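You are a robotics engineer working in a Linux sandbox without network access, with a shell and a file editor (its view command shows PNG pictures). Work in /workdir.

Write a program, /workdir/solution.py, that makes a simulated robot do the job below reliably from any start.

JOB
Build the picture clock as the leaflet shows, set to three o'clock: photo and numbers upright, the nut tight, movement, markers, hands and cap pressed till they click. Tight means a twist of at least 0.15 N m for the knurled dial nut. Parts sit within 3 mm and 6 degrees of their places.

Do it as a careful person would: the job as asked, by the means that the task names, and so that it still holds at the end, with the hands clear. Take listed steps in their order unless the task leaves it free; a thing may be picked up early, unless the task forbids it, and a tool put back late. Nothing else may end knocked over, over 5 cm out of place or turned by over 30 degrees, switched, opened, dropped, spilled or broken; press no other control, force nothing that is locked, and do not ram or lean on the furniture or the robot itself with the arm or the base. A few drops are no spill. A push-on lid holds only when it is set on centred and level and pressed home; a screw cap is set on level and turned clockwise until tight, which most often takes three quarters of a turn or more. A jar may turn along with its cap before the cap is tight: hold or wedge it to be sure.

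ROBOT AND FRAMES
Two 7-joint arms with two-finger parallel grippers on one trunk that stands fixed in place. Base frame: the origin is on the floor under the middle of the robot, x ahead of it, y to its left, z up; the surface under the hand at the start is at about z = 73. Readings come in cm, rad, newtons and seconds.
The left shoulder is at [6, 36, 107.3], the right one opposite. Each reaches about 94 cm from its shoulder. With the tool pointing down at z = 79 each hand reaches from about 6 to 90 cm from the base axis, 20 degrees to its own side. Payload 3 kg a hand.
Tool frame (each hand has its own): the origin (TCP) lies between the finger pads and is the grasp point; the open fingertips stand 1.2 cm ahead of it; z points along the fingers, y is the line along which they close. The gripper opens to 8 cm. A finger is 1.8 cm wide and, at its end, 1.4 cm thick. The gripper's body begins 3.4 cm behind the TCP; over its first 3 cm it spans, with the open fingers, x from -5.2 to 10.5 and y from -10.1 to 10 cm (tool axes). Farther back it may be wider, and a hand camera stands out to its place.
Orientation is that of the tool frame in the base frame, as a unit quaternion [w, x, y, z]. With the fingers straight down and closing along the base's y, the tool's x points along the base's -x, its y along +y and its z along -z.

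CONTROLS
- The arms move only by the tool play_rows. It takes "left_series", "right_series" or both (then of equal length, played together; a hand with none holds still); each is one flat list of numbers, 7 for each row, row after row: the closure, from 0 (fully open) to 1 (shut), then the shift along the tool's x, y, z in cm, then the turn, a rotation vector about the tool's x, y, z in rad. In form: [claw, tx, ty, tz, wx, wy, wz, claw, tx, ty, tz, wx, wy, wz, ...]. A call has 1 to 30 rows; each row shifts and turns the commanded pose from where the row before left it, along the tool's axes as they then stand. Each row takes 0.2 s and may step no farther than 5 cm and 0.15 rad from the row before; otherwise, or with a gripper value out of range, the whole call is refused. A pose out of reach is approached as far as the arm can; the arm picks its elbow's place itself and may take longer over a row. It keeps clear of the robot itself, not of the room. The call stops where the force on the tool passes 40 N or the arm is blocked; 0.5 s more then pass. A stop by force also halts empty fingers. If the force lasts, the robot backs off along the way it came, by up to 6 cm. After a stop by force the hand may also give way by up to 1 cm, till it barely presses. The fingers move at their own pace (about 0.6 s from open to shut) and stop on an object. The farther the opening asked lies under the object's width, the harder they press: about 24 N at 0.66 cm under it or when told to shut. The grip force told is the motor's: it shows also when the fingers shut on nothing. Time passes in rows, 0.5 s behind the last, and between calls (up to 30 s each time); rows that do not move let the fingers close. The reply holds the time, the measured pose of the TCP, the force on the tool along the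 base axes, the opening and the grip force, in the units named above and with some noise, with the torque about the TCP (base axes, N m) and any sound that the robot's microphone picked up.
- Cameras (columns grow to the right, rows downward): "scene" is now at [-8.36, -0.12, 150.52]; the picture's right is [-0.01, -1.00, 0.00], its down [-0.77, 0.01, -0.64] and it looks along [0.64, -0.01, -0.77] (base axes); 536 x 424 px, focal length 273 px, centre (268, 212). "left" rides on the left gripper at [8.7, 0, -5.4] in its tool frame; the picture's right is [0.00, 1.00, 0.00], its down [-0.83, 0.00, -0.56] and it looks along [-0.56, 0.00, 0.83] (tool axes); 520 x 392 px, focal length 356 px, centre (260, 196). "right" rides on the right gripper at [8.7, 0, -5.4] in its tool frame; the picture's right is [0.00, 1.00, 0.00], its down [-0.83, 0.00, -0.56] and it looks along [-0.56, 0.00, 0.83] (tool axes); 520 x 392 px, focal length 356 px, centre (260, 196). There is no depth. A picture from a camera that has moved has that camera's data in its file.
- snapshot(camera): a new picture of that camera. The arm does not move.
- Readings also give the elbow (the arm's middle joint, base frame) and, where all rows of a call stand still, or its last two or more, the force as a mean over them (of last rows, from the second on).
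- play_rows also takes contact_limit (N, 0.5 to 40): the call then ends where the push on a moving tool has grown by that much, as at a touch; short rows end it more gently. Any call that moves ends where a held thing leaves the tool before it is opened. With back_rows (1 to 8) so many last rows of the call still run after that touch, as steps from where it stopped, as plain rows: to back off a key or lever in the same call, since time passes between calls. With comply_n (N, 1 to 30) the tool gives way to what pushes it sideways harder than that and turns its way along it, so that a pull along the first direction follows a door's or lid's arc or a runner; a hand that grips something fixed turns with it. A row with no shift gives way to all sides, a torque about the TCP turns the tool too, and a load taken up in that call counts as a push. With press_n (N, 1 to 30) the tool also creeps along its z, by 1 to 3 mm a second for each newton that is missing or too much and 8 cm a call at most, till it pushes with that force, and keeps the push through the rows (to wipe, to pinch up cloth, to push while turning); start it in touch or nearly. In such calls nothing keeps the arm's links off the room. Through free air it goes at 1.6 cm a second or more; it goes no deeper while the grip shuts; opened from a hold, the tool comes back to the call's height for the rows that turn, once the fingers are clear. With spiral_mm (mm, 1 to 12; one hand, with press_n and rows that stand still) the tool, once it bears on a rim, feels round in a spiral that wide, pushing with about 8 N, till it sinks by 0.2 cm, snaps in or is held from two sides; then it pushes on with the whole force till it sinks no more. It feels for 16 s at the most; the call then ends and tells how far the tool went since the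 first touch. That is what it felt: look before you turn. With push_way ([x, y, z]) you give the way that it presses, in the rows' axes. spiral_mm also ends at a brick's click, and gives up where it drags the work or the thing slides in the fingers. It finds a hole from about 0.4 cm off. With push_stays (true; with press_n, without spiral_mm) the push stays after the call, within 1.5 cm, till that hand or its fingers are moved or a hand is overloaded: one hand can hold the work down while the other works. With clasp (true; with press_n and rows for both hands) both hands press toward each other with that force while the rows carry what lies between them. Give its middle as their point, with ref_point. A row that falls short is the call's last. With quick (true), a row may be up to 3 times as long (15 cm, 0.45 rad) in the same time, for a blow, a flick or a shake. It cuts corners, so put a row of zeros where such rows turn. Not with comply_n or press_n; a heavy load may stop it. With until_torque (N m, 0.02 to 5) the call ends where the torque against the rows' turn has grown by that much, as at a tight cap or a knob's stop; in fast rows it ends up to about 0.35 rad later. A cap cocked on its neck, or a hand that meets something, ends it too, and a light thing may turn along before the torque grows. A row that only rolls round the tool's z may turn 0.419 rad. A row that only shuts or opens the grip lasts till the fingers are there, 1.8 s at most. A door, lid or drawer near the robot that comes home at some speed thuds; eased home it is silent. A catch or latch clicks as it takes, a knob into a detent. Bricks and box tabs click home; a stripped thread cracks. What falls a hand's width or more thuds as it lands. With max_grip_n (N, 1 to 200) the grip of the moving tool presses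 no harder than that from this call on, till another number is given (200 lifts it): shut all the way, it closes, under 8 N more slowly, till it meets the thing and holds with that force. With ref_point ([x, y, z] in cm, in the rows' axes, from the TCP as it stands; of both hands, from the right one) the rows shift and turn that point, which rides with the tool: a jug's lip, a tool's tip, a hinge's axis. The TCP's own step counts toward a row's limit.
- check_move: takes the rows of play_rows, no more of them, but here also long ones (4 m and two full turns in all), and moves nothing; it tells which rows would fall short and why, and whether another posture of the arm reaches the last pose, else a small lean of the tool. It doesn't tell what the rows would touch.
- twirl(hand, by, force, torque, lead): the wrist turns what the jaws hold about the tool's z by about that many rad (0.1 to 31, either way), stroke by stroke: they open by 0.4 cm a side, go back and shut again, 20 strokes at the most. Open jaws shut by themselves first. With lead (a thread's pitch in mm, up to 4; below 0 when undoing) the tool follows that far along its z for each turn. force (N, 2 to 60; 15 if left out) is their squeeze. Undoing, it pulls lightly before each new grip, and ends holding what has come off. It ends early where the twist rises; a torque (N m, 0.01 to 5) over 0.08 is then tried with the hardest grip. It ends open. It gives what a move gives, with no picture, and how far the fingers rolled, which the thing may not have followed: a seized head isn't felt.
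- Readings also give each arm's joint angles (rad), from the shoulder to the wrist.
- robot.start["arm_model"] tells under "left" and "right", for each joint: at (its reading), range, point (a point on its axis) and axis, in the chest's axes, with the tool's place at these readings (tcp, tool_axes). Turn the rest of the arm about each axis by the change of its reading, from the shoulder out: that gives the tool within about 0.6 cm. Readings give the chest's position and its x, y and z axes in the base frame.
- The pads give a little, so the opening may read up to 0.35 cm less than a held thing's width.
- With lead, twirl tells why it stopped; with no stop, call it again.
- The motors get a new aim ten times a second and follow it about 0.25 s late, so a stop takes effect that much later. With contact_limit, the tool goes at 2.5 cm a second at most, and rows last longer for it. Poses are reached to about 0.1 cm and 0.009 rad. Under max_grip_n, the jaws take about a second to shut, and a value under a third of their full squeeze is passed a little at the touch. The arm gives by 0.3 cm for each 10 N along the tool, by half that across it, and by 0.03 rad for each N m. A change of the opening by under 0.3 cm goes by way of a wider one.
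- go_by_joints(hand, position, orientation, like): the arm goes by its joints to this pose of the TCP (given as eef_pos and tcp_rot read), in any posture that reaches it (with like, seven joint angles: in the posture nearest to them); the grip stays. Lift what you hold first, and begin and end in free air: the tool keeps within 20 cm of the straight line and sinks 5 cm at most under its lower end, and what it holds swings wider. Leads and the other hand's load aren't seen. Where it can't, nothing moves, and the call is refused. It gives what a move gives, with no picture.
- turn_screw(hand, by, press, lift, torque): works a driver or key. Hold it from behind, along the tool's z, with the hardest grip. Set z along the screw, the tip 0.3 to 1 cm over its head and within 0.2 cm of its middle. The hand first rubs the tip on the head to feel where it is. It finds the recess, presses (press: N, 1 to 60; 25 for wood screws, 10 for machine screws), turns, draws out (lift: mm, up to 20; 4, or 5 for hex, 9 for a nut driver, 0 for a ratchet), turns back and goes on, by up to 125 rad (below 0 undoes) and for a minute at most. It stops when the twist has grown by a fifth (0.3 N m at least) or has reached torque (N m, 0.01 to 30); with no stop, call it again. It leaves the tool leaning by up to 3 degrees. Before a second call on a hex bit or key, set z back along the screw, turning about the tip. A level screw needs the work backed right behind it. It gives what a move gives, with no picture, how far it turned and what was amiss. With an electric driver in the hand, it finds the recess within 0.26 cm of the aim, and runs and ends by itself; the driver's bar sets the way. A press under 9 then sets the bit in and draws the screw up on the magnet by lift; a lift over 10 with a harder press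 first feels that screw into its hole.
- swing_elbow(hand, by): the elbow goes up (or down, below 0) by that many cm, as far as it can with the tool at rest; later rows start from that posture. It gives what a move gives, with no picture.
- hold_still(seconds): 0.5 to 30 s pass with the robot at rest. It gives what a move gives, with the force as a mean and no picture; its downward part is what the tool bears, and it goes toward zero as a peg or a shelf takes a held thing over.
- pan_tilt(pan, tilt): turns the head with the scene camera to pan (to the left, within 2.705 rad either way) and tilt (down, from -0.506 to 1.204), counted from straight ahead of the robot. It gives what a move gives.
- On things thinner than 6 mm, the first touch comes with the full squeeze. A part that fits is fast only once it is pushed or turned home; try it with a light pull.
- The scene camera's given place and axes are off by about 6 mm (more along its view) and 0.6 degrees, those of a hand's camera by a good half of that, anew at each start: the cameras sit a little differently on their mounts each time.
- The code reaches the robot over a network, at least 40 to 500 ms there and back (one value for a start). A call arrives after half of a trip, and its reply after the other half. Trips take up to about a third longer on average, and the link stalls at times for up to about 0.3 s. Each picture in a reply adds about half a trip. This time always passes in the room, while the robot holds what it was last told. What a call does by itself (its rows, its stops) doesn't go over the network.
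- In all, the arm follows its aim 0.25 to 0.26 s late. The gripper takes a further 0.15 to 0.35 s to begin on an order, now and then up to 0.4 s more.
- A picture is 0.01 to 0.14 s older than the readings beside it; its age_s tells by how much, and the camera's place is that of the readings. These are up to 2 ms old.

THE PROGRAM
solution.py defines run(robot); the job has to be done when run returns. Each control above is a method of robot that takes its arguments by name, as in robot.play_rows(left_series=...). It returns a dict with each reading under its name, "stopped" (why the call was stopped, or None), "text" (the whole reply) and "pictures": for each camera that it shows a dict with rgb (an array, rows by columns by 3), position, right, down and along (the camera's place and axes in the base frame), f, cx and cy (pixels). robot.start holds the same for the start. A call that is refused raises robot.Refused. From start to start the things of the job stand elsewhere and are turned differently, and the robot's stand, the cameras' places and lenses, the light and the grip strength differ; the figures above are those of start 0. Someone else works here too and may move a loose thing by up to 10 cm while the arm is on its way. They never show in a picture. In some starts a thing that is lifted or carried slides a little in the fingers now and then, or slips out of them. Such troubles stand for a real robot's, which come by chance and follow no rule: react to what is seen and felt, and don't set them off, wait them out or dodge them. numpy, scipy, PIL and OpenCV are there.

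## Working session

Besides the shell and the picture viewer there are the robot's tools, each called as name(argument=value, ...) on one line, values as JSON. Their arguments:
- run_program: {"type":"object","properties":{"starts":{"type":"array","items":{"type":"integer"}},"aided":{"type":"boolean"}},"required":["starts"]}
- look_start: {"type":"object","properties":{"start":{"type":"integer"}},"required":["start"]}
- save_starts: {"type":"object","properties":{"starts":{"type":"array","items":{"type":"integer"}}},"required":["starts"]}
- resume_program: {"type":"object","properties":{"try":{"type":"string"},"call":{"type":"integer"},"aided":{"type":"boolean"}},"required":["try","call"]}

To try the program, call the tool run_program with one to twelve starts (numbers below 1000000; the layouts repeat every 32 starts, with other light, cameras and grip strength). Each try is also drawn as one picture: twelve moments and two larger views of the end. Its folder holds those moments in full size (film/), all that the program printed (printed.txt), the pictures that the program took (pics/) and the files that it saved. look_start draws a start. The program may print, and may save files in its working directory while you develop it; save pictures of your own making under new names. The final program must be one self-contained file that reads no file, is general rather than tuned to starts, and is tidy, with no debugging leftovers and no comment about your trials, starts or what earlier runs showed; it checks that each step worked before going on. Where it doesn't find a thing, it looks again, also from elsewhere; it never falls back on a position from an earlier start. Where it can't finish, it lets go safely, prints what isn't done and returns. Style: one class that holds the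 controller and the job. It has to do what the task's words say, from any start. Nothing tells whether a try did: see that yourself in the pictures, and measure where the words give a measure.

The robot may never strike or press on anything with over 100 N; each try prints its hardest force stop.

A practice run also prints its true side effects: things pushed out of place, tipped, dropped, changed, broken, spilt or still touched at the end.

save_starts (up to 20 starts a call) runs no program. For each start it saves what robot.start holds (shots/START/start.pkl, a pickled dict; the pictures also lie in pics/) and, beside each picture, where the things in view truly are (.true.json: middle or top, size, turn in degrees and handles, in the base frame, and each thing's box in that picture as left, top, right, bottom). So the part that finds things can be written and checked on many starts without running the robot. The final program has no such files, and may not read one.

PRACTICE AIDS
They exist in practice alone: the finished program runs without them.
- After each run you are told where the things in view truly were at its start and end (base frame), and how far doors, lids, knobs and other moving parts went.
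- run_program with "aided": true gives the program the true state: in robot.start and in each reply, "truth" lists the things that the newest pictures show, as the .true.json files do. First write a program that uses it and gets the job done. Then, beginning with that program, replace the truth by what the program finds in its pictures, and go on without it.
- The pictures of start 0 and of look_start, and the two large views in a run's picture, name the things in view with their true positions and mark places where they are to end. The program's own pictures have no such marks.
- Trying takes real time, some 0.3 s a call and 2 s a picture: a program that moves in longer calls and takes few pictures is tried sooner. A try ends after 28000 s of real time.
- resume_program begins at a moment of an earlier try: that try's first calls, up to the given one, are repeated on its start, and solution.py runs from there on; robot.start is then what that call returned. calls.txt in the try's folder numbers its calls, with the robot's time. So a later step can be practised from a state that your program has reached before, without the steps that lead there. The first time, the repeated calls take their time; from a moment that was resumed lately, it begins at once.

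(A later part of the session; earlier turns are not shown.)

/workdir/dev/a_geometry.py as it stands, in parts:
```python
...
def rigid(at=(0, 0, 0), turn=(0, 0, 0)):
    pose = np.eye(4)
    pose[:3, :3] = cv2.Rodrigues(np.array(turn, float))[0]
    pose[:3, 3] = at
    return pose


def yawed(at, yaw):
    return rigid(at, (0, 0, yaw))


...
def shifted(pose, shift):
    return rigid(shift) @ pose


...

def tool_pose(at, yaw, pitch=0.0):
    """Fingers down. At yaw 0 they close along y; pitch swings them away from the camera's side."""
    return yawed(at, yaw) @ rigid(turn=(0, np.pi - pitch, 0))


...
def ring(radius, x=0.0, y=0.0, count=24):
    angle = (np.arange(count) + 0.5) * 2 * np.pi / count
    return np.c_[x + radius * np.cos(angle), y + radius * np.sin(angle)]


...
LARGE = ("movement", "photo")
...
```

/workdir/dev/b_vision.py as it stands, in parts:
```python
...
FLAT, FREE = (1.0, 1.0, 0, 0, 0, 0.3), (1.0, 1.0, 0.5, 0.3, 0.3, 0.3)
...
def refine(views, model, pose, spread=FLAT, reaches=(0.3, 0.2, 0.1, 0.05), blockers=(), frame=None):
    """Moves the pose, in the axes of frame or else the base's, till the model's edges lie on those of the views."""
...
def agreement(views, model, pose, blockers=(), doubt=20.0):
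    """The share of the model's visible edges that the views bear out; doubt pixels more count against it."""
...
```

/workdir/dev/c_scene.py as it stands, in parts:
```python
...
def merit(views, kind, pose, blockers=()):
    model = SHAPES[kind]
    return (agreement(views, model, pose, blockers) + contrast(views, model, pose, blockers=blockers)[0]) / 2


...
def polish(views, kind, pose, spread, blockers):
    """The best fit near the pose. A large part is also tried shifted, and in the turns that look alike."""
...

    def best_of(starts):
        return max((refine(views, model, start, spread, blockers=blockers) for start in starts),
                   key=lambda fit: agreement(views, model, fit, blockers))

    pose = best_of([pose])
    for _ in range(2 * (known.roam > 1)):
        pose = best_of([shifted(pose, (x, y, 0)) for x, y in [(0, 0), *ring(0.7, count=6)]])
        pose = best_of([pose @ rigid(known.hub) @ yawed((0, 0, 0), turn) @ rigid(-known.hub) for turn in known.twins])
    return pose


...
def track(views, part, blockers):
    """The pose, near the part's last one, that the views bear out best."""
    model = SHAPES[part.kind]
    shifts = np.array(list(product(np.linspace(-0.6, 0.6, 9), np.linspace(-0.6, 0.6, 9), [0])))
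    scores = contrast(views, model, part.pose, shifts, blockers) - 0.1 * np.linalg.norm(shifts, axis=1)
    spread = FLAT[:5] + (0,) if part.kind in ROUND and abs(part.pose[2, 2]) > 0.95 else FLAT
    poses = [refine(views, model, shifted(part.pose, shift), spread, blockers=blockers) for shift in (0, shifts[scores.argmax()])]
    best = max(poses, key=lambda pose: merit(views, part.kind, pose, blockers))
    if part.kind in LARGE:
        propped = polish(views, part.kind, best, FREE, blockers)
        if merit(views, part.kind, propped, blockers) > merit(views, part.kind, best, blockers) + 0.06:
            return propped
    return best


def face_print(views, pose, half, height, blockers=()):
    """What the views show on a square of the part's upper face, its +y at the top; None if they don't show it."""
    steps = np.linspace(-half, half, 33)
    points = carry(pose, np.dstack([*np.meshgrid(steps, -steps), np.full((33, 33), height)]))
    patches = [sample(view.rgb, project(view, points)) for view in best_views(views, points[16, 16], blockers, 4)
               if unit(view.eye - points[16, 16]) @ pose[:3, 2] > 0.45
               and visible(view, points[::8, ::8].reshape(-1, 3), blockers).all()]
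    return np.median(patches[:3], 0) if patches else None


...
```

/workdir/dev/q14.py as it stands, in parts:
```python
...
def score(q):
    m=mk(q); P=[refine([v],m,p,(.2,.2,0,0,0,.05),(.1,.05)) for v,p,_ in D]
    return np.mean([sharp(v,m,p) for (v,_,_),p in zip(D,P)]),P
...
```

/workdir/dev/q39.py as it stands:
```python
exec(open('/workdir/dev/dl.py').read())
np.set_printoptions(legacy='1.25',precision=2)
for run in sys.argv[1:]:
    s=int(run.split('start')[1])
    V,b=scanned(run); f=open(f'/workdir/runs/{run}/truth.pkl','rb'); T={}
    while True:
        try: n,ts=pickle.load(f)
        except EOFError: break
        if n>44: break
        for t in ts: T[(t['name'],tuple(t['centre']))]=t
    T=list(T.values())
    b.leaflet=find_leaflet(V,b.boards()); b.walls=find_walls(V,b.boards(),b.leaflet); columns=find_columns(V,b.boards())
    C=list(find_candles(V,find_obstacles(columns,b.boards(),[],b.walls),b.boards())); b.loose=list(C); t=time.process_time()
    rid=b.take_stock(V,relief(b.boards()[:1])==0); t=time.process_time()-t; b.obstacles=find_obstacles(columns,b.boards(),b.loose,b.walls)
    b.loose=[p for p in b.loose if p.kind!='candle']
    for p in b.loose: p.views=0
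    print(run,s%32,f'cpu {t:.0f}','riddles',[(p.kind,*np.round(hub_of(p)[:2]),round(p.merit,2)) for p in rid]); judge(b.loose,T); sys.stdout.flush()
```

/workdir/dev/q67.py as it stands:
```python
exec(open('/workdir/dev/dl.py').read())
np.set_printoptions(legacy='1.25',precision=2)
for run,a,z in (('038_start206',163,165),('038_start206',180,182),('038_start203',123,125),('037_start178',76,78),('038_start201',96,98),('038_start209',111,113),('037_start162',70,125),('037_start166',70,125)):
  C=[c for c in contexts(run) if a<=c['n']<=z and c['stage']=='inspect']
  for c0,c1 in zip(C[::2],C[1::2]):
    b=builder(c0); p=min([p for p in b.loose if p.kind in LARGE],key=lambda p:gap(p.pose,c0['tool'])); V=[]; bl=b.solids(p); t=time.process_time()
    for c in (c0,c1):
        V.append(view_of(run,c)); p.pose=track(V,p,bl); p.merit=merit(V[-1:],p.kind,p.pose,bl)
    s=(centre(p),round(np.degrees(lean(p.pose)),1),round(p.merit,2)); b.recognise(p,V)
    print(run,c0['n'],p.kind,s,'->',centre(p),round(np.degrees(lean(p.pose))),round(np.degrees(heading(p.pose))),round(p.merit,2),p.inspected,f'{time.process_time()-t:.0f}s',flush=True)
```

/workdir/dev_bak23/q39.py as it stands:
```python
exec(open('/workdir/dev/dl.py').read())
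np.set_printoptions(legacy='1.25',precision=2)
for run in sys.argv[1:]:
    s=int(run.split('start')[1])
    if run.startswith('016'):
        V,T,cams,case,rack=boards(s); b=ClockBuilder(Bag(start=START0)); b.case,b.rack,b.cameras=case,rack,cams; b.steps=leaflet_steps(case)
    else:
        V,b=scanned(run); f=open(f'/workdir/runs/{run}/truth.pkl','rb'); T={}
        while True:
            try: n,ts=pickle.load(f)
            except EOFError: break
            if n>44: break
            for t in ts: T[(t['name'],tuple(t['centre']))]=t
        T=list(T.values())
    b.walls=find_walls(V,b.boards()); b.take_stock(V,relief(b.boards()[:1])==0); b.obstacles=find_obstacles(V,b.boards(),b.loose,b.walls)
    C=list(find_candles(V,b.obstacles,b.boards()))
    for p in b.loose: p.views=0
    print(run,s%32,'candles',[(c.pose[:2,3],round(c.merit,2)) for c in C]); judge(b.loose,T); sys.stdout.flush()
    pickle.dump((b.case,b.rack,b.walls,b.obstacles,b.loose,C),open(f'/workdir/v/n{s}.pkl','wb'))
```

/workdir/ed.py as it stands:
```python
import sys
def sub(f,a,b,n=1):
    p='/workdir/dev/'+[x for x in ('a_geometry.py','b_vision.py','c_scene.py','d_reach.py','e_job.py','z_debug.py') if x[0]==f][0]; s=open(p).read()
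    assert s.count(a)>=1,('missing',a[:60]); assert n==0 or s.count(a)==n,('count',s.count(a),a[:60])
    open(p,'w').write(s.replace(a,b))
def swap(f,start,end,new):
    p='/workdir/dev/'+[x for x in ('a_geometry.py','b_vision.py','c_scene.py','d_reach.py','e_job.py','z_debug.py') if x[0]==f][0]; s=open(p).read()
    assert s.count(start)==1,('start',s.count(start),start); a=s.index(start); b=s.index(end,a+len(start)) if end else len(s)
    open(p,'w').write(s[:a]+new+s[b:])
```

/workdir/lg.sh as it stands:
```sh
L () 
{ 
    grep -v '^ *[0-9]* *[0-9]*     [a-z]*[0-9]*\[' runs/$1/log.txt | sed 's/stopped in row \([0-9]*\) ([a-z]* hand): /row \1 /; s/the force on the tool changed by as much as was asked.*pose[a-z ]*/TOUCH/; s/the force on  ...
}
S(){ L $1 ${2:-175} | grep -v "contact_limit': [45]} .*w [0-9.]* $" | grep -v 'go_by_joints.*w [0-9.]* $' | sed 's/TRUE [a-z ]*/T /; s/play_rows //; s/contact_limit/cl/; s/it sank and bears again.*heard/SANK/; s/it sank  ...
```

```bash
cd /workdir; python - <<'E'
from ed import *
swap('c','    best = max(poses, key=lambda pose: merit(views, part.kind, pose, blockers))','def face_print(','''    fits = [(merit(views, part.kind, pose, blockers), pose) for pose in poses]
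    for spread, doubt in ((FLAT, 0.01), (FREE, 0.06)) * (part.kind in LARGE):
        pose = polish(views, part.kind, best_of(fits), spread, blockers)
        fits.append((merit(views, part.kind, pose, blockers) - doubt, pose))
    return best_of(fits)


''')
sub('c','''    def best_of(starts):
        return max((refine(views, model, start, spread, blockers=blockers) for start in starts),
                   key=lambda fit: agreement(views, model, fit, blockers))

    pose = best_of([pose])
    for _ in range(2 * (known.roam > 1)):
        pose = best_of([shifted(pose, (x, y, 0)) for x, y in [(0, 0), *ring(0.7, count=6)]])
        pose = best_of([pose @ rigid(known.hub) @ yawed((0, 0, 0), turn) @ rigid(-known.hub) for turn in known.twins])
    return pose
''','''    def fitted(start):
        fit = refine(views, model, start, spread, blockers=blockers)
        if kind not in LARGE:
            return 0, fit
        fits = [refine(views, model, shifted(fit, (x, y, 0)), spread, blockers=blockers)
                for x, y in [(0, 0), *ring(0.7, count=5)]]
        return max(((agreement(views, model, fit, blockers), fit) for fit in fits), key=lambda one: one[0])

    pose = fitted(pose)[1]
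    twins = [pose @ rigid(known.hub) @ yawed((0, 0, 0), turn) @ rigid(-known.hub) for turn in known.twins]
    return best_of(map(fitted, twins)) if kind in LARGE else pose
''')
sub('a','''def tool_pose(at''','''def best_of(scored):
    """Of the pairs (score, thing), the thing with the highest score."""
    return max(scored, key=lambda pair: pair[0])[1]


def tool_pose(at''')
E
(timeout 500 python dev/q67.py > v/o0.txt 2>&1 &); timeout 400 python dev/q39.py 037_start178 037_start176 036_start146; cat v/o0.txt
```

```text
037_start178 18 cpu 31 riddles [('tile', 61.0, 43.0, 0.24), ('tile', 21.0, -21.0, 0.22), ('tile', 21.0, -21.0, 0.22), ('minute', 81.0, 44.0, 0.34), ('nut', 52.0, 20.0, 0.25), ('nut', 52.0, 60.0, 0.27)]
   extra []
   good 18 [0.61 0.61 0.64 0.65] err 0.15
037_start176 16 cpu 29 riddles [('tile', 21.0, -18.0, 0.18), ('nut', 52.0, 25.0, 0.21), ('nut', 51.0, 65.0, 0.35)]
   BAD photo [74.8, -58.3, 73.7] 0 -> photo 0 0.32 0 0.75 0 
   extra []
   good 17 [0.48 0.56 0.56 0.6 ] err 0.2
036_start146 18 cpu 36 riddles [('tile', 61.0, 43.0, 0.23), ('tile', 21.0, -21.0, 0.14), ('tile', 21.0, -18.0, 0.29), ('minute', 21.0, -15.0, 0.12), ('nut', 52.0, 60.0, 0.3)]
   extra [('minute', 0, 84, 52, 0.43), ('hour', 0, 84, 64, 0.39), ('minute', 0, 83, 63, 0.4)]
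   good 18 [0.63 0.64 0.65 0.66] err 0.16
038_start206 163 photo (array([ 62.09, -30.  ,  74.21]), 6.5, 0.83) -> [ 62.09 -30.    74.21] 7 175 0.83 True 2s
038_start206 180 photo (array([ 62.1 , -29.98,  74.15]), 6.2, 0.74) -> [ 62.1  -29.98  74.15] 6 176 0.74 True 2s
038_start203 123 photo (array([ 65.75, -36.8 ,  77.55]), 5.0, 0.71) -> [ 65.75 -36.8   77.55] 5 -168 0.71 True 2s
037_start178 76 movement (array([ 57.14, -61.32,  76.15]), 0.0, 0.84) -> [ 57.14 -61.32  76.15] 0 36 0.84 True 5s
038_start201 96 movement (array([ 66.33, -31.01,  77.46]), 63.8, 0.6) -> [ 66.33 -31.01  77.46] 64 -72 0.6 True 6s
038_start209 111 movement (array([ 44.74, -15.27,  77.08]), 58.0, 0.43) -> [ 40.84 -14.57  74.52] 121 -100 0.61 False 17s
037_start162 76 movement (array([ 88.1 , -40.54,  76.15]), 0.0, 0.86) -> [ 88.1  -40.54  76.15] 0 3 0.86 True 5s
037_start162 104 photo (array([ 53.34, -22.94,  73.7 ]), 0.0, 0.81) -> [ 53.34 -22.94  73.7 ] 0 -71 0.81 True 3s
037_start166 76 movement (array([ 68.62, -33.69,  76.15]), 0.0, 0.78) -> [ 68.62 -33.69  76.15] 0 170 0.78 True 5s
037_start166 104 photo (array([ 39.93, -18.25,  73.7 ]), 0.0, 0.73) -> [ 39.93 -18.25  73.7 ] 0 70 0.73 True 2s
```

run_program(starts=[200,201,203,205,206,209,211,212,213,214], aided=true)

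```text
start 200: the program ran to its end; ended at 1662 s after 787 calls; force stops 0; side effects: none; picture: runs/039_start200/film.png
truly, at the start (base frame, cm): square clock case middle [69.3, -3.0, 74.8], turned -90.0 degrees; lake photo dial middle [69.6, -27.6, 73.7], turned -29.0 degrees; clock movement middle [86.4, -36.9, 76.1], turned -166.0 degrees; knurled dial nut middle [66.4, -39.6, 73.4], turned -76.0 degrees; number twelve tile middle [52.1, 3.4, 73.8], turned 160.0 degrees; number three tile middle [75.6, 28.6, 73.9], turned -113.0 degrees; number six tile middle [52.7, 24.7, 73.8], turned -88.0 degrees; number nine tile middle [78.1, 18.2, 73.8], turned 99.0 degrees; round hour stud middle [77.9, 10.3, 73.8], turned -93.0 degrees; round hour stud middle [46.8, 7.4, 73.8], turned 41.0 degrees; round hour stud middle [81.1, 28.9, 73.8], turned 25.0 degrees; round hour stud middle [61.3, 35.1, 73.8], turned 54.0 degrees; round hour stud middle [54.0, 14.3, 73.8], turned -91.0 degrees; round hour stud middle [48.7, 17.7, 73.8], turned 40.0 degrees; round hour stud middle [85.5, 33.6, 73.8], turned 127.0 degrees; round hour stud middle [70.3, 39.5, 73.8], turned -150.0 degrees
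truly, at the end (base frame, cm): square clock case middle [69.5, -2.7, 74.8], turned -92.0 degrees; lake photo dial middle [68.2, -2.7, 76.0], turned -92.0 degrees; knurled dial nut middle [68.2, -2.7, 77.1], turned -167.0 degrees; number twelve tile middle [52.1, 3.4, 73.8], turned 160.0 degrees; number six tile middle [52.7, 24.7, 73.8], turned -88.0 degrees; number nine tile middle [68.5, 5.1, 76.7], turned -92.0 degrees; round hour stud middle [77.9, 10.3, 73.8], turned -93.0 degrees; round hour stud middle [72.4, -10.6, 76.7], turned 53.0 degrees; short hour hand middle [68.2, -4.3, 78.0], turned -92.0 degrees; long minute hand middle [70.9, -2.7, 78.9], turned -92.0 degrees; domed center cap middle [68.2, -2.7, 79.9], turned 1.0 degrees; candle cup middle [57.0, 39.5, 74.7], turned -90.0 degrees; round foot middle [57.0, 47.5, 73.9], turned -90.0 degrees; short candle middle [66.0, 39.5, 77.4], turned -90.0 degrees; finial foot middle [57.0, 55.5, 73.9], turned -90.0 degrees; drip pan middle [66.0, 47.5, 73.5], turned -90.0 degrees
The clock is built and set to three o'clock.

start 201: the program ran to its end; ended at 725 s after 422 calls; force stops 0; side effects: none; picture: runs/039_start201/film.png
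truly, at the start (base frame, cm): square clock case middle [69.3, -13.0, 74.8], turned -90.0 degrees; lake photo dial middle [71.6, -54.8, 73.7], turned -33.0 degrees; clock movement middle [59.0, -49.8, 76.1], turned 6.0 degrees; knurled dial nut middle [74.4, -42.9, 73.4], turned 48.0 degrees; number twelve tile middle [54.3, 23.2, 73.8], turned -157.0 degrees; number three tile middle [79.1, 5.2, 73.8], turned -153.0 degrees; number six tile middle [81.4, 0.0, 73.8], turned 174.0 degrees; number nine tile middle [49.1, -14.1, 73.8], turned -89.0 degrees; round hour stud middle [83.2, 26.4, 73.8], turned 22.0 degrees; round hour stud middle [65.0, 25.9, 73.8], turned -165.0 degrees; round hour stud middle [45.3, -18.7, 73.8], turned 69.0 degrees; round hour stud middle [81.3, 18.8, 73.8], turned 27.0 degrees; round hour stud middle [48.3, -6.4, 73.8], turned 159.0 degrees; round hour stud middle [52.5, -18.0, 73.8], turned 180.0 degrees; round hour stud middle [73.4, -0.3, 73.8], turned -79.0 degrees; short hour hand middle [91.6, -36.6, 73.4], turned 18.0 degrees
truly, at the end (base frame, cm): square clock case middle [69.2, -13.0, 74.8], turned -90.0 degrees; lake photo dial middle [71.6, -54.8, 73.7], turned -33.0 degrees; clock movement middle [67.2, -13.0, 76.7], turned -90.0 degrees; knurled dial nut middle [74.4, -42.9, 73.4], turned 48.0 degrees; number twelve tile middle [54.3, 23.2, 73.8], turned -157.0 degrees; number three tile middle [79.1, 5.2, 73.8], turned -153.0 degrees; number six tile middle [81.4, 0.0, 73.8], turned 174.0 degrees; number nine tile middle [49.1, -14.1, 73.8], turned -89.0 degrees; round hour stud middle [45.3, -18.7, 73.8], turned 69.0 degrees; round hour stud middle [48.3, -6.4, 73.8], turned 159.0 degrees; round hour stud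 middle [38.8, -10.6, 73.8], turned 63.0 degrees; round hour stud middle [52.5, -18.0, 73.8], turned 180.0 degrees; round hour stud middle [73.4, -0.3, 73.8], turned -79.0 degrees; short hour hand middle [91.6, -36.6, 73.4], turned 18.0 degrees; long minute hand middle [54.0, -28.3, 73.4], turned -139.0 degrees; domed center cap middle [72.1, -27.3, 73.6], turned -98.0 degrees
Gave up on photo: its part is not to be found within reach. Not done: photo, nut, tile 9, stud 1, hour hand, minute hand, cap.

start 203: the program ran to its end; ended at 1252 s after 546 calls; force stops 0; side effects: none; picture: runs/039_start203/film.png
truly, at the start (base frame, cm): square clock case middle [68.9, -31.2, 74.8], turned 180.0 degrees; lake photo dial middle [51.1, -63.8, 73.7], turned -126.0 degrees; clock movement middle [73.7, -58.1, 76.1], turned 21.0 degrees; knurled dial nut middle [58.1, -49.5, 73.4], turned 173.0 degrees; number twelve tile middle [52.6, 12.4, 73.8], turned 52.0 degrees; number three tile middle [84.3, -2.0, 73.8], turned 10.0 degrees; number six tile middle [77.7, 8.7, 73.8], turned -104.0 degrees; number nine tile middle [45.9, -12.5, 73.8], turned 5.0 degrees; round hour stud middle [70.3, -13.9, 73.8], turned 65.0 degrees; round hour stud middle [53.9, -38.4, 73.8], turned -24.0 degrees; round hour stud middle [80.0, 15.5, 73.8], turned 98.0 degrees; round hour stud middle [59.6, -14.7, 73.8], turned 91.0 degrees; round hour stud middle [67.9, -11.8, 73.8], turned -77.0 degrees; short hour hand middle [46.5, -37.8, 73.4], turned 168.0 degrees; long minute hand middle [48.0, -23.1, 73.4], turned -91.0 degrees; domed center cap middle [84.2, -54.4, 73.6], turned -85.0 degrees
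truly, at the end (base frame, cm): square clock case middle [68.1, -31.6, 74.8], turned 177.0 degrees; lake photo dial middle [68.2, -30.4, 76.0], turned 177.0 degrees; knurled dial nut middle [68.2, -30.3, 77.1], turned 158.0 degrees; number twelve tile middle [52.6, 12.4, 73.8], turned 52.0 degrees; number three tile middle [84.3, -2.0, 73.8], turned 10.0 degrees; number six tile middle [77.7, 8.7, 73.8], turned -104.0 degrees; number nine tile middle [76.0, -30.7, 76.7], turned 176.0 degrees; round hour stud middle [70.3, -13.9, 73.8], turned 65.0 degrees; round hour stud middle [55.6, -38.0, 73.8], turned 7.0 degrees; round hour stud middle [59.6, -14.7, 73.8], turned 91.0 degrees; round hour stud middle [67.9, -11.8, 73.8], turned -77.0 degrees; round hour stud middle [63.3, -37.9, 76.7], turned -55.0 degrees; short hour hand middle [66.6, -30.3, 78.0], turned 178.0 degrees; long minute hand middle [68.1, -33.0, 78.9], turned 177.0 degrees; domed center cap middle [68.2, -30.3, 79.9], turned -86.0 degrees; finial foot middle [57.0, 35.5, 73.9], turned -90.0 degrees
The clock is built and set to three o'clock.

start 205: the program ran to its end; ended at 1531 s after 528 calls; force stops 0; side effects: none; picture: runs/039_start205/film.png
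truly, at the start (base frame, cm): square clock case middle [69.3, -18.0, 74.8], turned -90.0 degrees; lake photo dial middle [62.9, -40.5, 73.7], turned -84.0 degrees; clock movement middle [73.7, -56.1, 76.1], turned -113.0 degrees; knurled dial nut middle [53.1, -32.0, 73.4], turned -76.0 degrees; number twelve tile middle [85.9, 4.5, 73.8], turned 140.0 degrees; number three tile middle [41.7, -1.7, 73.8], turned 7.0 degrees; number six tile middle [80.8, -5.1, 73.8], turned 108.0 degrees; number nine tile middle [51.9, -23.7, 73.8], turned -40.0 degrees; round hour stud middle [45.8, -0.7, 73.8], turned 94.0 degrees; round hour stud middle [51.9, 12.9, 73.8], turned -81.0 degrees; round hour stud middle [83.4, 9.7, 73.8], turned -64.0 degrees; round hour stud middle [53.4, -5.2, 73.8], turned 175.0 degrees; round hour stud middle [78.1, 9.3, 73.8], turned 96.0 degrees; round hour stud middle [47.7, 9.1, 73.8], turned -57.0 degrees; round hour stud middle [80.9, -0.5, 73.8], turned 36.0 degrees; round hour stud middle [52.0, -11.2, 73.8], turned -74.0 degrees
truly, at the end (base frame, cm): square clock case middle [69.3, -18.0, 74.8], turned -90.0 degrees; lake photo dial middle [62.9, -40.5, 73.7], turned -84.0 degrees; clock movement middle [67.9, -17.9, 78.0], turned -78.0 degrees; knurled dial nut middle [53.1, -32.0, 73.4], turned -76.0 degrees; number twelve tile middle [85.9, 4.5, 73.8], turned 140.0 degrees; number three tile middle [41.7, -1.7, 73.8], turned 7.0 degrees; number six tile middle [80.8, -5.1, 73.8], turned 108.0 degrees; number nine tile middle [51.9, -23.7, 73.8], turned -40.0 degrees; round hour stud middle [45.8, -0.7, 73.8], turned 94.0 degrees; round hour stud middle [53.4, -5.2, 73.8], turned 175.0 degrees; round hour stud middle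 [47.7, 9.1, 73.8], turned -57.0 degrees; round hour stud middle [52.0, -11.2, 73.8], turned -74.0 degrees; short hour hand middle [59.5, -53.2, 73.4], turned -175.0 degrees; long minute hand middle [78.9, -41.3, 73.4], turned 89.0 degrees; domed center cap middle [53.1, -43.8, 73.6], turned -167.0 degrees; finial foot middle [57.0, 40.5, 73.9], turned -90.0 degrees
Gave up on movement: its part is not to be found within reach. Not done: movement, photo, nut, tile 9, stud 1, hour hand, minute hand, cap.

start 206: the program ran to its end; ended at 2334 s after 959 calls; force stops 0; side effects: none; picture: runs/039_start206/film.png
truly, at the start (base frame, cm): square clock case middle [64.4, -10.1, 74.8], turned -90.0 degrees; lake photo dial middle [61.0, -49.6, 73.7], turned 84.0 degrees; clock movement middle [73.9, -54.3, 76.1], turned -174.0 degrees; knurled dial nut middle [44.8, -38.2, 73.4], turned 55.0 degrees; number twelve tile middle [41.3, -6.5, 73.8], turned -81.0 degrees; number three tile middle [78.2, 17.1, 73.8], turned -174.0 degrees; number six tile middle [44.2, -15.2, 73.8], turned 76.0 degrees; number nine tile middle [80.1, 23.2, 73.8], turned 94.0 degrees; round hour stud middle [66.8, 28.0, 73.7], turned -135.0 degrees; round hour stud middle [49.8, -9.4, 73.8], turned 33.0 degrees; round hour stud middle [73.6, 25.9, 73.8], turned 169.0 degrees; round hour stud middle [72.7, 12.5, 73.8], turned -17.0 degrees; short hour hand middle [92.8, -37.5, 73.4], turned -120.0 degrees; long minute hand middle [83.6, -39.5, 73.4], turned -131.0 degrees; domed center cap middle [66.9, -32.3, 73.6], turned 147.0 degrees; marker rack middle [61.0, 12.5, 73.8], turned -90.0 degrees
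truly, at the end (base frame, cm): square clock case middle [64.1, -10.3, 74.8], turned -91.0 degrees; lake photo dial middle [62.8, -10.3, 76.0], turned -91.0 degrees; clock movement middle [62.1, -10.3, 76.7], turned -91.0 degrees; knurled dial nut middle [62.8, -10.3, 77.1], turned 95.0 degrees; number twelve tile middle [41.3, -6.5, 73.8], turned -81.0 degrees; number three tile middle [78.2, 17.1, 73.8], turned -174.0 degrees; number six tile middle [44.2, -15.2, 73.8], turned 76.0 degrees; number nine tile middle [63.0, -2.5, 76.7], turned -91.0 degrees; round hour stud middle [43.6, -22.4, 73.8], turned -43.0 degrees; round hour stud middle [49.8, -9.4, 73.8], turned 33.0 degrees; round hour stud middle [45.4, 7.8, 73.8], turned -88.0 degrees; round hour stud middle [50.3, 0.7, 73.8], turned -18.0 degrees; round hour stud middle [35.2, 22.3, 73.8], turned -177.0 degrees; round hour stud middle [67.1, -18.2, 76.7], turned -62.0 degrees; short hour hand middle [59.0, -12.3, 76.2], turned -91.0 degrees; long minute hand middle [83.6, -39.5, 73.4], turned -131.0 degrees
Gave up on hour hand: its part is not to be found within reach. Not done: hour hand, minute hand, cap.

start 209: the program ran to its end; ended at 1000 s after 440 calls; force stops 0; side effects: none; picture: runs/039_start209/film.png
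truly, at the start (base frame, cm): square clock case middle [65.0, -2.2, 74.8], turned -90.0 degrees; lake photo dial middle [36.6, -10.9, 73.7], turned -100.0 degrees; clock movement middle [35.2, -31.3, 76.1], turned 73.0 degrees; knurled dial nut middle [63.3, -17.2, 73.4], turned 72.0 degrees; number twelve tile middle [47.6, 1.6, 73.8], turned 72.0 degrees; number three tile middle [68.3, 10.3, 73.9], turned 81.0 degrees; number six tile middle [41.4, 0.9, 73.8], turned -163.0 degrees; number nine tile middle [49.9, 28.7, 73.8], turned 98.0 degrees; round hour stud middle [73.4, 19.4, 73.8], turned -56.0 degrees; round hour stud middle [65.1, 36.5, 73.8], turned 159.0 degrees; round hour stud middle [73.5, 26.8, 73.8], turned 56.0 degrees; round hour stud middle [80.8, 28.5, 73.8], turned -34.0 degrees; round hour stud middle [74.4, 15.7, 73.8], turned -139.0 degrees; short hour hand middle [91.7, -27.8, 73.4], turned -89.0 degrees; long minute hand middle [58.2, -23.7, 73.4], turned 69.0 degrees; domed center cap middle [65.8, -24.2, 73.6], turned 10.0 degrees
truly, at the end (base frame, cm): square clock case middle [65.0, -2.2, 74.8], turned -90.0 degrees; lake photo dial middle [36.6, -10.9, 73.7], turned -100.0 degrees; clock movement middle [40.5, -16.6, 74.4], turned -69.0 degrees; knurled dial nut middle [63.3, -17.2, 73.4], turned 72.0 degrees; number twelve tile middle [47.6, 1.6, 73.8], turned 72.0 degrees; number six tile middle [41.4, 0.9, 73.8], turned -163.0 degrees; number nine tile middle [49.9, 28.7, 73.8], turned 98.0 degrees; round hour stud middle [47.9, -10.7, 73.8], turned -50.0 degrees; short hour hand middle [91.7, -27.8, 73.4], turned -89.0 degrees; long minute hand middle [58.2, -23.7, 73.4], turned 69.0 degrees; domed center cap middle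 [65.8, -24.2, 73.6], turned 10.0 degrees; candle cup middle [52.0, 39.5, 74.7], turned -90.0 degrees; short candle middle [61.0, 39.5, 77.4], turned -90.0 degrees; round foot middle [52.0, 47.5, 73.9], turned -90.0 degrees; finial foot middle [52.0, 55.5, 73.9], turned -90.0 degrees; drip pan middle [61.0, 47.5, 73.5], turned -90.0 degrees
Gave up on movement: its part is not to be found within reach. Not done: movement, photo, nut, tile 9, stud 1, hour hand, minute hand, cap.

start 211: the program ran to its end; ended at 1424 s after 690 calls; force stops 0; side effects: none; picture: runs/039_start211/film.png
truly, at the start (base frame, cm): square clock case middle [66.7, -5.8, 74.8], turned -91.0 degrees; lake photo dial middle [70.5, -32.2, 73.7], turned -21.0 degrees; clock movement middle [36.1, -16.4, 76.1], turned -105.0 degrees; knurled dial nut middle [63.0, -49.2, 73.4], turned 114.0 degrees; number twelve tile middle [49.7, 0.2, 73.8], turned 66.0 degrees; number three tile middle [48.5, 16.2, 73.8], turned 17.0 degrees; number six tile middle [51.1, 34.9, 73.8], turned -5.0 degrees; number nine tile middle [75.4, 13.2, 73.8], turned 15.0 degrees; round hour stud middle [73.6, 21.7, 73.8], turned -89.0 degrees; round hour stud middle [85.6, 16.1, 73.8], turned 113.0 degrees; round hour stud middle [80.7, 30.7, 73.8], turned -103.0 degrees; round hour stud middle [50.0, 6.6, 73.8], turned 41.0 degrees; round hour stud middle [77.0, 8.2, 73.8], turned -96.0 degrees; short hour hand middle [50.9, -11.7, 73.4], turned 55.0 degrees; long minute hand middle [55.7, -24.7, 73.4], turned 179.0 degrees; domed center cap middle [63.8, -42.9, 73.6], turned 132.0 degrees
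truly, at the end (base frame, cm): square clock case middle [67.3, -6.2, 74.8], turned -89.0 degrees; lake photo dial middle [66.0, -6.2, 76.0], turned -89.0 degrees; clock movement middle [65.3, -6.2, 76.7], turned -89.0 degrees; knurled dial nut middle [66.0, -6.2, 77.1], turned 44.0 degrees; number twelve tile middle [49.7, 0.2, 73.8], turned 66.0 degrees; number three tile middle [48.5, 16.2, 73.8], turned 17.0 degrees; number six tile middle [51.1, 34.9, 73.8], turned -5.0 degrees; number nine tile middle [70.3, -2.3, 76.7], turned -89.0 degrees; short hour hand middle [50.9, -11.7, 73.4], turned 55.0 degrees; long minute hand middle [55.7, -24.7, 73.4], turned 179.0 degrees; domed center cap middle [63.8, -42.9, 73.6], turned 132.0 degrees; candle cup middle [52.0, 39.5, 74.7], turned -90.0 degrees; short candle middle [61.0, 39.5, 77.4], turned -90.0 degrees; round foot middle [52.0, 47.5, 73.9], turned -90.0 degrees; finial foot middle [52.0, 55.5, 73.9], turned -90.0 degrees; drip pan middle [61.0, 47.5, 73.5], turned -90.0 degrees
Gave up on tile 9: its part is not to be found within reach. Not done: tile 9, stud 1, hour hand, minute hand, cap.

start 212: the program ran to its end; ended at 1669 s after 755 calls; force stops 0; side effects: none; picture: runs/039_start212/film.png
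truly, at the start (base frame, cm): square clock case middle [69.3, -13.0, 74.8], turned -90.0 degrees; lake photo dial middle [58.4, -37.9, 73.7], turned 1.0 degrees; clock movement middle [58.7, -51.3, 76.1], turned 147.0 degrees; knurled dial nut middle [76.2, -45.2, 73.4], turned -15.0 degrees; number twelve tile middle [80.3, 23.5, 73.8], turned 180.0 degrees; number three tile middle [51.9, 21.7, 73.8], turned 0.0 degrees; number six tile middle [77.9, 9.1, 73.8], turned -113.0 degrees; number nine tile middle [53.3, 2.4, 73.8], turned -68.0 degrees; round hour stud middle [81.6, 2.2, 73.8], turned 46.0 degrees; round hour stud middle [61.7, 30.1, 73.8], turned -116.0 degrees; round hour stud middle [53.5, -4.2, 73.8], turned -141.0 degrees; round hour stud middle [62.9, 25.8, 73.8], turned -12.0 degrees; round hour stud middle [84.2, 10.2, 73.8], turned 98.0 degrees; short hour hand middle [70.6, -38.7, 73.4], turned 15.0 degrees; long minute hand middle [77.5, -35.9, 73.4], turned 176.0 degrees; short candle middle [66.0, 29.5, 77.4], turned -90.0 degrees
truly, at the end (base frame, cm): square clock case middle [69.4, -13.1, 74.8], turned -90.0 degrees; lake photo dial middle [68.2, -13.0, 76.0], turned -90.0 degrees; clock movement middle [67.4, -13.1, 76.7], turned -90.0 degrees; knurled dial nut middle [68.1, -13.1, 77.1], turned 174.0 degrees; number three tile middle [51.9, 21.7, 73.8], turned 0.0 degrees; number nine tile middle [68.2, -5.3, 76.7], turned -90.0 degrees; round hour stud middle [81.6, 2.2, 73.8], turned 46.0 degrees; round hour stud middle [63.6, -20.8, 76.7], turned -50.0 degrees; short hour hand middle [68.2, -14.7, 78.0], turned -89.0 degrees; long minute hand middle [70.8, -13.1, 78.9], turned -90.0 degrees; domed center cap middle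 [68.1, -13.1, 79.9], turned 14.0 degrees; round foot middle [57.0, 37.5, 73.9], turned -90.0 degrees; candle cup middle [57.0, 29.5, 74.7], turned -90.0 degrees; finial foot middle [57.0, 45.5, 73.9], turned -90.0 degrees; short candle middle [66.0, 29.5, 77.4], turned -90.0 degrees; drip pan middle [57.0, 54.5, 73.5], turned -90.0 degrees
The clock is built and set to three o'clock.

start 213: the program ran to its end; ended at 1690 s after 750 calls; force stops 0; side effects: none; picture: runs/039_start213/film.png
truly, at the start (base frame, cm): square clock case middle [74.6, -14.6, 74.8], turned -92.0 degrees; lake photo dial middle [79.7, -54.4, 73.7], turned -25.0 degrees; clock movement middle [67.6, -37.5, 76.1], turned 88.0 degrees; knurled dial nut middle [81.8, -36.0, 73.4], turned -95.0 degrees; number twelve tile middle [69.8, 0.0, 73.8], turned -107.0 degrees; number three tile middle [88.4, 16.1, 73.8], turned -77.0 degrees; number six tile middle [76.4, -0.4, 73.8], turned 82.0 degrees; number nine tile middle [57.4, -0.5, 73.8], turned -60.0 degrees; round hour stud middle [82.6, 16.0, 73.8], turned -22.0 degrees; round hour stud middle [82.8, -0.7, 73.8], turned -178.0 degrees; round hour stud middle [88.2, 5.4, 73.8], turned -4.0 degrees; round hour stud middle [58.0, -14.5, 73.8], turned 71.0 degrees; round hour stud middle [57.0, 26.6, 73.8], turned 56.0 degrees; round hour stud middle [65.1, -30.8, 73.8], turned 85.0 degrees; short hour hand middle [78.2, -30.0, 73.4], turned -170.0 degrees; long minute hand middle [54.7, -40.0, 73.4], turned 163.0 degrees
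truly, at the end (base frame, cm): square clock case middle [75.9, -18.0, 74.8], turned -88.0 degrees; lake photo dial middle [74.6, -18.0, 76.0], turned -88.0 degrees; clock movement middle [73.9, -18.0, 76.7], turned -88.0 degrees; knurled dial nut middle [74.6, -18.0, 77.1], turned -101.0 degrees; number twelve tile middle [69.8, 0.0, 73.8], turned -107.0 degrees; number six tile middle [76.4, -0.4, 73.8], turned 82.0 degrees; number nine tile middle [74.3, -10.2, 76.7], turned -88.0 degrees; round hour stud middle [82.8, -0.7, 73.8], turned -178.0 degrees; round hour stud middle [88.2, 5.4, 73.8], turned -4.0 degrees; round hour stud middle [79.4, -25.6, 76.7], turned 88.0 degrees; round hour stud middle [57.0, 26.6, 73.8], turned 56.0 degrees; round hour stud middle [60.6, -26.3, 73.7], turned -156.0 degrees; short hour hand middle [74.7, -19.7, 78.0], turned -87.0 degrees; long minute hand middle [74.4, -21.6, 76.2], turned -61.0 degrees; domed center cap middle [85.4, -30.6, 73.6], turned -16.0 degrees; round foot middle [62.0, 37.5, 73.9], turned -90.0 degrees
Gave up on minute hand: watchdog. Not done: minute hand, cap.

start 214: the program ran to its end; ended at 1519 s after 719 calls; force stops 0; side effects: none; picture: runs/039_start214/film.png
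truly, at the start (base frame, cm): square clock case middle [63.9, -3.5, 74.8], turned -87.0 degrees; lake photo dial middle [60.6, -26.5, 73.7], turned -81.0 degrees; clock movement middle [73.5, -24.1, 76.1], turned 120.0 degrees; number twelve tile middle [71.3, 10.9, 73.8], turned -65.0 degrees; number three tile middle [48.4, 10.7, 73.9], turned 160.0 degrees; number six tile middle [75.4, 38.4, 73.8], turned 107.0 degrees; number nine tile middle [71.5, 25.1, 73.8], turned 121.0 degrees; round hour stud middle [57.6, 29.8, 74.7], turned 149.0 degrees; round hour stud middle [70.0, 13.3, 73.8], turned 31.0 degrees; round hour stud middle [46.3, 33.4, 73.8], turned -73.0 degrees; round hour stud middle [41.3, 20.6, 73.8], turned 2.0 degrees; round hour stud middle [73.7, 20.7, 73.8], turned -81.0 degrees; short hour hand middle [93.1, -33.4, 73.4], turned -130.0 degrees; long minute hand middle [65.6, -41.9, 73.4], turned 38.0 degrees; candle cup middle [52.0, 39.5, 74.7], turned -90.0 degrees; marker rack middle [58.0, 21.7, 73.8], turned -87.0 degrees
truly, at the end (base frame, cm): square clock case middle [63.9, -3.8, 74.8], turned -84.0 degrees; lake photo dial middle [62.6, -4.0, 76.0], turned -84.0 degrees; clock movement middle [61.9, -4.0, 76.7], turned -84.0 degrees; knurled dial nut middle [62.6, -3.9, 77.1], turned 87.0 degrees; number three tile middle [48.4, 10.7, 73.9], turned 160.0 degrees; number nine tile middle [61.9, 3.8, 76.7], turned -84.0 degrees; round hour stud middle [58.9, -12.1, 76.7], turned -159.0 degrees; short hour hand middle [62.8, -5.6, 78.0], turned -84.0 degrees; long minute hand middle [65.3, -3.7, 78.9], turned -84.0 degrees; domed center cap middle [62.6, -3.9, 79.9], turned 78.0 degrees; candle cup middle [52.0, 39.5, 74.7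], turned -90.0 degrees; short candle middle [61.0, 39.5, 77.4], turned -90.0 degrees; round foot middle [52.0, 47.5, 73.9], turned -90.0 degrees; finial foot middle [52.0, 55.5, 73.9], turned -90.0 degrees; marker rack middle [58.0, 21.7, 73.8], turned -87.0 degrees; drip pan middle [61.0, 47.5, 73.5], turned -90.0 degrees
The clock is built and set to three o'clock.
```

```bash
cd /workdir; . lg.sh; for s in 201 205 206 209 211 213; do echo == $s; grep "INJECT\|Setback\|SURVEY\|END\|Gave\|ROOM\|unwind\|DRAG\|ROUGH" runs/039_start$s/log.txt | grep -v "slipped out" | cut -c1-110 | head -18; done; for s in 200 203 212 214; do echo == $s; grep "Setback\|END\|flip" runs/039_start$s/log.txt | grep -v "slipped out" | cut -c1-110; done
```

```text
== 201
   0      0 SURVEY
  88    146   INJECT drop movement 12 21 [66.49 -18.61 85.81 y14 p0]
 195    348 SURVEY
 307    530 SURVEY
 417    713 !! Gave up on photo: its part is not to be found within reach. Not done: photo, nut, tile 9, stud 
 422    725 END 265 MB real 1481 cpu 310
== 205
   0      0 SURVEY
  88    181   INJECT drop movement 16 22 [68.05 -17.88 85.78 y-0 p-0]
 105    250 !! Setback: the part is not where it was
 121    312 !! Setback: the part is not where it was
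 137    378 !! Setback: the part is not where it was
 218    631 SURVEY
 374   1104 SURVEY
 520   1510 !! Gave up on movement: its part is not to be found within reach. Not done: movement, photo, nut, 
 528   1531 END 269 MB real 2934 cpu 822
== 206
   0      0 SURVEY
 111    199   INJECT drop photo 13 32 [61.99 -29.89 85.02 y57 p-0]
 169    295   INJECT flip
 169    295 !! Setback: the nut slides past its thread: it is upside down
 259    476 !! Setback: the nut slides past its thread: it is upside down
 413    896   INJECT drop tile 2 31 [78.76 21.09 81.41 y-11 p-0]
 422    906   choose tile9[84.51 19.25 73.44 h132.6 l48.7] m0.47 left    ROUGH cost 14.7 open 4.0 [83.88 18.67
 514   1093 !! Setback: the part is not where it was
 544   1161   INJECT drop stud 4 20 [50.36 -1.41 84.50 y66 p0]
 608   1267   choose hour[93.59 -36.08 73.00 h-119.5 l0.0] m0.68 right  DRAG  aside cost 10.3 open 8.0 [92.46 
 640   1376   INJECT drop hour 19 24 [62.92 -10.23 85.67 y74 p-29]
 653   1426 !! Setback: the part is not where it was
 754   1819 SURVEY
 824   1980 SURVEY
 951   2286 !! Gave up on hour hand: its part is not to be found within reach. Not done: hour hand, minute han
 959   2334 END 269 MB real 4718 cpu 1477
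== 209
   0      0 SURVEY
  88    155   INJECT drop movement 18 33 [54.47 -11.47 85.69 y132 p11]
 104    197 !! Setback: the part is not where it was
 122    255 !! Setback: the part is not where it was
 171    388 SURVEY
 287    613 SURVEY
 433    976 !! Gave up on movement: its part is not to be found within reach. Not done: movement, photo, nut, 
 440   1000 END 273 MB real 1788 cpu 397
== 211
   0      0 SURVEY
 149    249   INJECT flip
 149    249 !! Setback: the nut slides past its thread: it is upside down
 242    434 !! Setback: the nut slides past its thread: it is upside down
 391    813   INJECT drop tile 16 21 [65.18 2.07 82.79 y-91 p0]
 400    822   choose tile[69.59 -1.84 76.14 h-94.1 l48.7] m0.54 left   OFF ROUGH cost 14.6 open 8.0 [71.97 -3.
 413    874 !! Setback: the part is fast in the case
 449    968   choose tile9[69.75 -1.87 76.14 h-91.6 l48.7] m0.57 left   OFF ROUGH cost 16.3 open 8.0 [72.21 -2
 464    994 !! Setback: the part is fast in the case
 465    996 SURVEY
 512   1072   choose tile9[70.03 -1.84 76.14 h-91.3 l48.7] m0.65 left   OFF ROUGH cost 18.2 open 8.0 [72.49 -2
 527   1099 !! Setback: the part is fast in the case
 558   1147   choose tile9[70.10 -1.79 76.14 h-91.2 l48.7] m0.51 right   OFF ROUGH cost 14.5 open 8.0 [72.56 -
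 573   1202 !! Setback: the part is fast in the case
 574   1204 SURVEY
 621   1277   choose tile9[70.36 -1.82 76.14 h-93.3 l48.7] m0.66 right   OFF ROUGH cost 17.9 open 8.0 [72.78 -
 635   1301 !! Setback: the part is fast in the case
 666   1349   choose tile9[70.55 -1.97 76.14 h-94.5 l48.7] m0.64 left   OFF ROUGH cost 20.9 open 8.0 [72.62 -2
== 213
   0      0 SURVEY
  88    165   INJECT drop movement 9 31 [69.17 -29.61 85.96 y16 p-0]
 133    279   INJECT drop photo 4 22 [78.22 -45.99 84.35 y51 p-0]
 192    380   INJECT flip
 192    380 !! Setback: the nut slides past its thread: it is upside down
 284    568 !! Setback: the nut slides past its thread: it is upside down
 302    629 !! Setback: the part is not where it was
 336    699 !! Setback: the nut slides past its thread: it is upside down
 475   1092   INJECT drop tile 6 13 [73.30 -6.82 82.90 y88 p0]
 578   1267   INJECT drop minute 13 21 [71.82 -16.36 84.89 y141 p0]
 587   1279   choose minute[69.49 -19.19 75.70 h-89.0 l0.0] m0.64 right   OFF ROUGH cost 2.3 open 8.0 [69.54 -
 599   1330 !! Setback: the part is fast in the case
 614   1353 SURVEY
 661   1464   choose minute[69.58 -19.87 75.70 h-79.3 l0.0] m0.62 right   OFF ROUGH cost 3.9 open 8.0 [70.11 -
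 674   1494 !! Setback: the part is fast in the case
 682   1537 SURVEY
 729   1646   choose minute[71.72 -22.21 75.70 h-87.2 l0.0] m0.60 right   OFF ROUGH cost 3.0 open 8.0 [71.26 -
 744   1676 !! Setback: the part is fast in the case
== 200
 197    373   INJECT flip
 197    373 !! Setback: the nut slides past its thread: it is upside down
 281    546 !! Setback: the nut slides past its thread: it is upside down
 698   1498 !! Setback: the part is not where it was
 787   1662 END 267 MB real 2976 cpu 418
== 203
  76    143 !! Setback: the part is not where it was
 184    351   INJECT flip
 184    351 !! Setback: the nut slides past its thread: it is upside down
 546   1252 END 267 MB real 2000 cpu 236
== 212
  98    202 !! Setback: the part is not where it was
 233    481   INJECT flip
 233    481 !! Setback: the nut slides past its thread: it is upside down
 319    658 !! Setback: the nut slides past its thread: it is upside down
 755   1669 END 271 MB real 3075 cpu 450
== 214
 189    365   INJECT flip
 189    365 !! Setback: the nut slides past its thread: it is upside down
 275    540 !! Setback: the nut slides past its thread: it is upside down
 348    706 !! Setback: the part is not where it was
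 719   1519 END 272 MB real 2564 cpu 285
```

```bash
cd /workdir; ls; wc -l dev/[a-e]_*.py dev/z_debug.py; ls runs | tail -15; cat lg.sh; cat mk.sh
```

```text
dev
dev_bak20
dev_bak21
dev_bak22
dev_bak23
dev_bak24
dev_bak25
dev_bak26
ed.py
lg.sh
mk.sh
mkexp.py
pics
runs
shots
solution.py
start0
v
   244 dev/a_geometry.py
   228 dev/b_vision.py
   433 dev/c_scene.py
   306 dev/d_reach.py
   797 dev/e_job.py
   130 dev/z_debug.py
  2138 total
038_start205
038_start206
038_start207
038_start209
038_start210
039_start200
039_start201
039_start203
039_start205
039_start206
039_start209
039_start211
039_start212
039_start213
039_start214
L () 
{ 
    grep -v '^ *[0-9]* *[0-9]*     [a-z]*[0-9]*\[' runs/$1/log.txt | sed 's/stopped in row \([0-9]*\) ([a-z]* hand): /row \1 /; s/the force on the tool changed by as much as was asked.*pose[a-z ]*/TOUCH/; s/the force on the tool passed its limit at 40 N.*/FORCE40/' | cut -c1-${2:-200}
}
S(){ L $1 ${2:-175} | grep -v "contact_limit': [45]} .*w [0-9.]* $" | grep -v 'go_by_joints.*w [0-9.]* $' | sed 's/TRUE [a-z ]*/T /; s/play_rows //; s/contact_limit/cl/; s/it sank and bears again.*heard/SANK/; s/it sank and bears again.*/SANK/; s/ 73.00 / /'; }
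#!/bin/bash
# mk.sh [dev [run call] | final]
cd /workdir
if [ "$1" = final ]; then cat dev/[a-e]_*.py | grep -v '#DBG' > solution.py
else cat dev/[a-e]_*.py dev/z_debug.py > solution.py
 [ -n "$2" ] && sed -i "s/^RESUME = None/RESUME = ('$2', $3)/" solution.py
fi
python -c "import ast;ast.parse(open('/workdir/solution.py').read())"; wc -l solution.py
```

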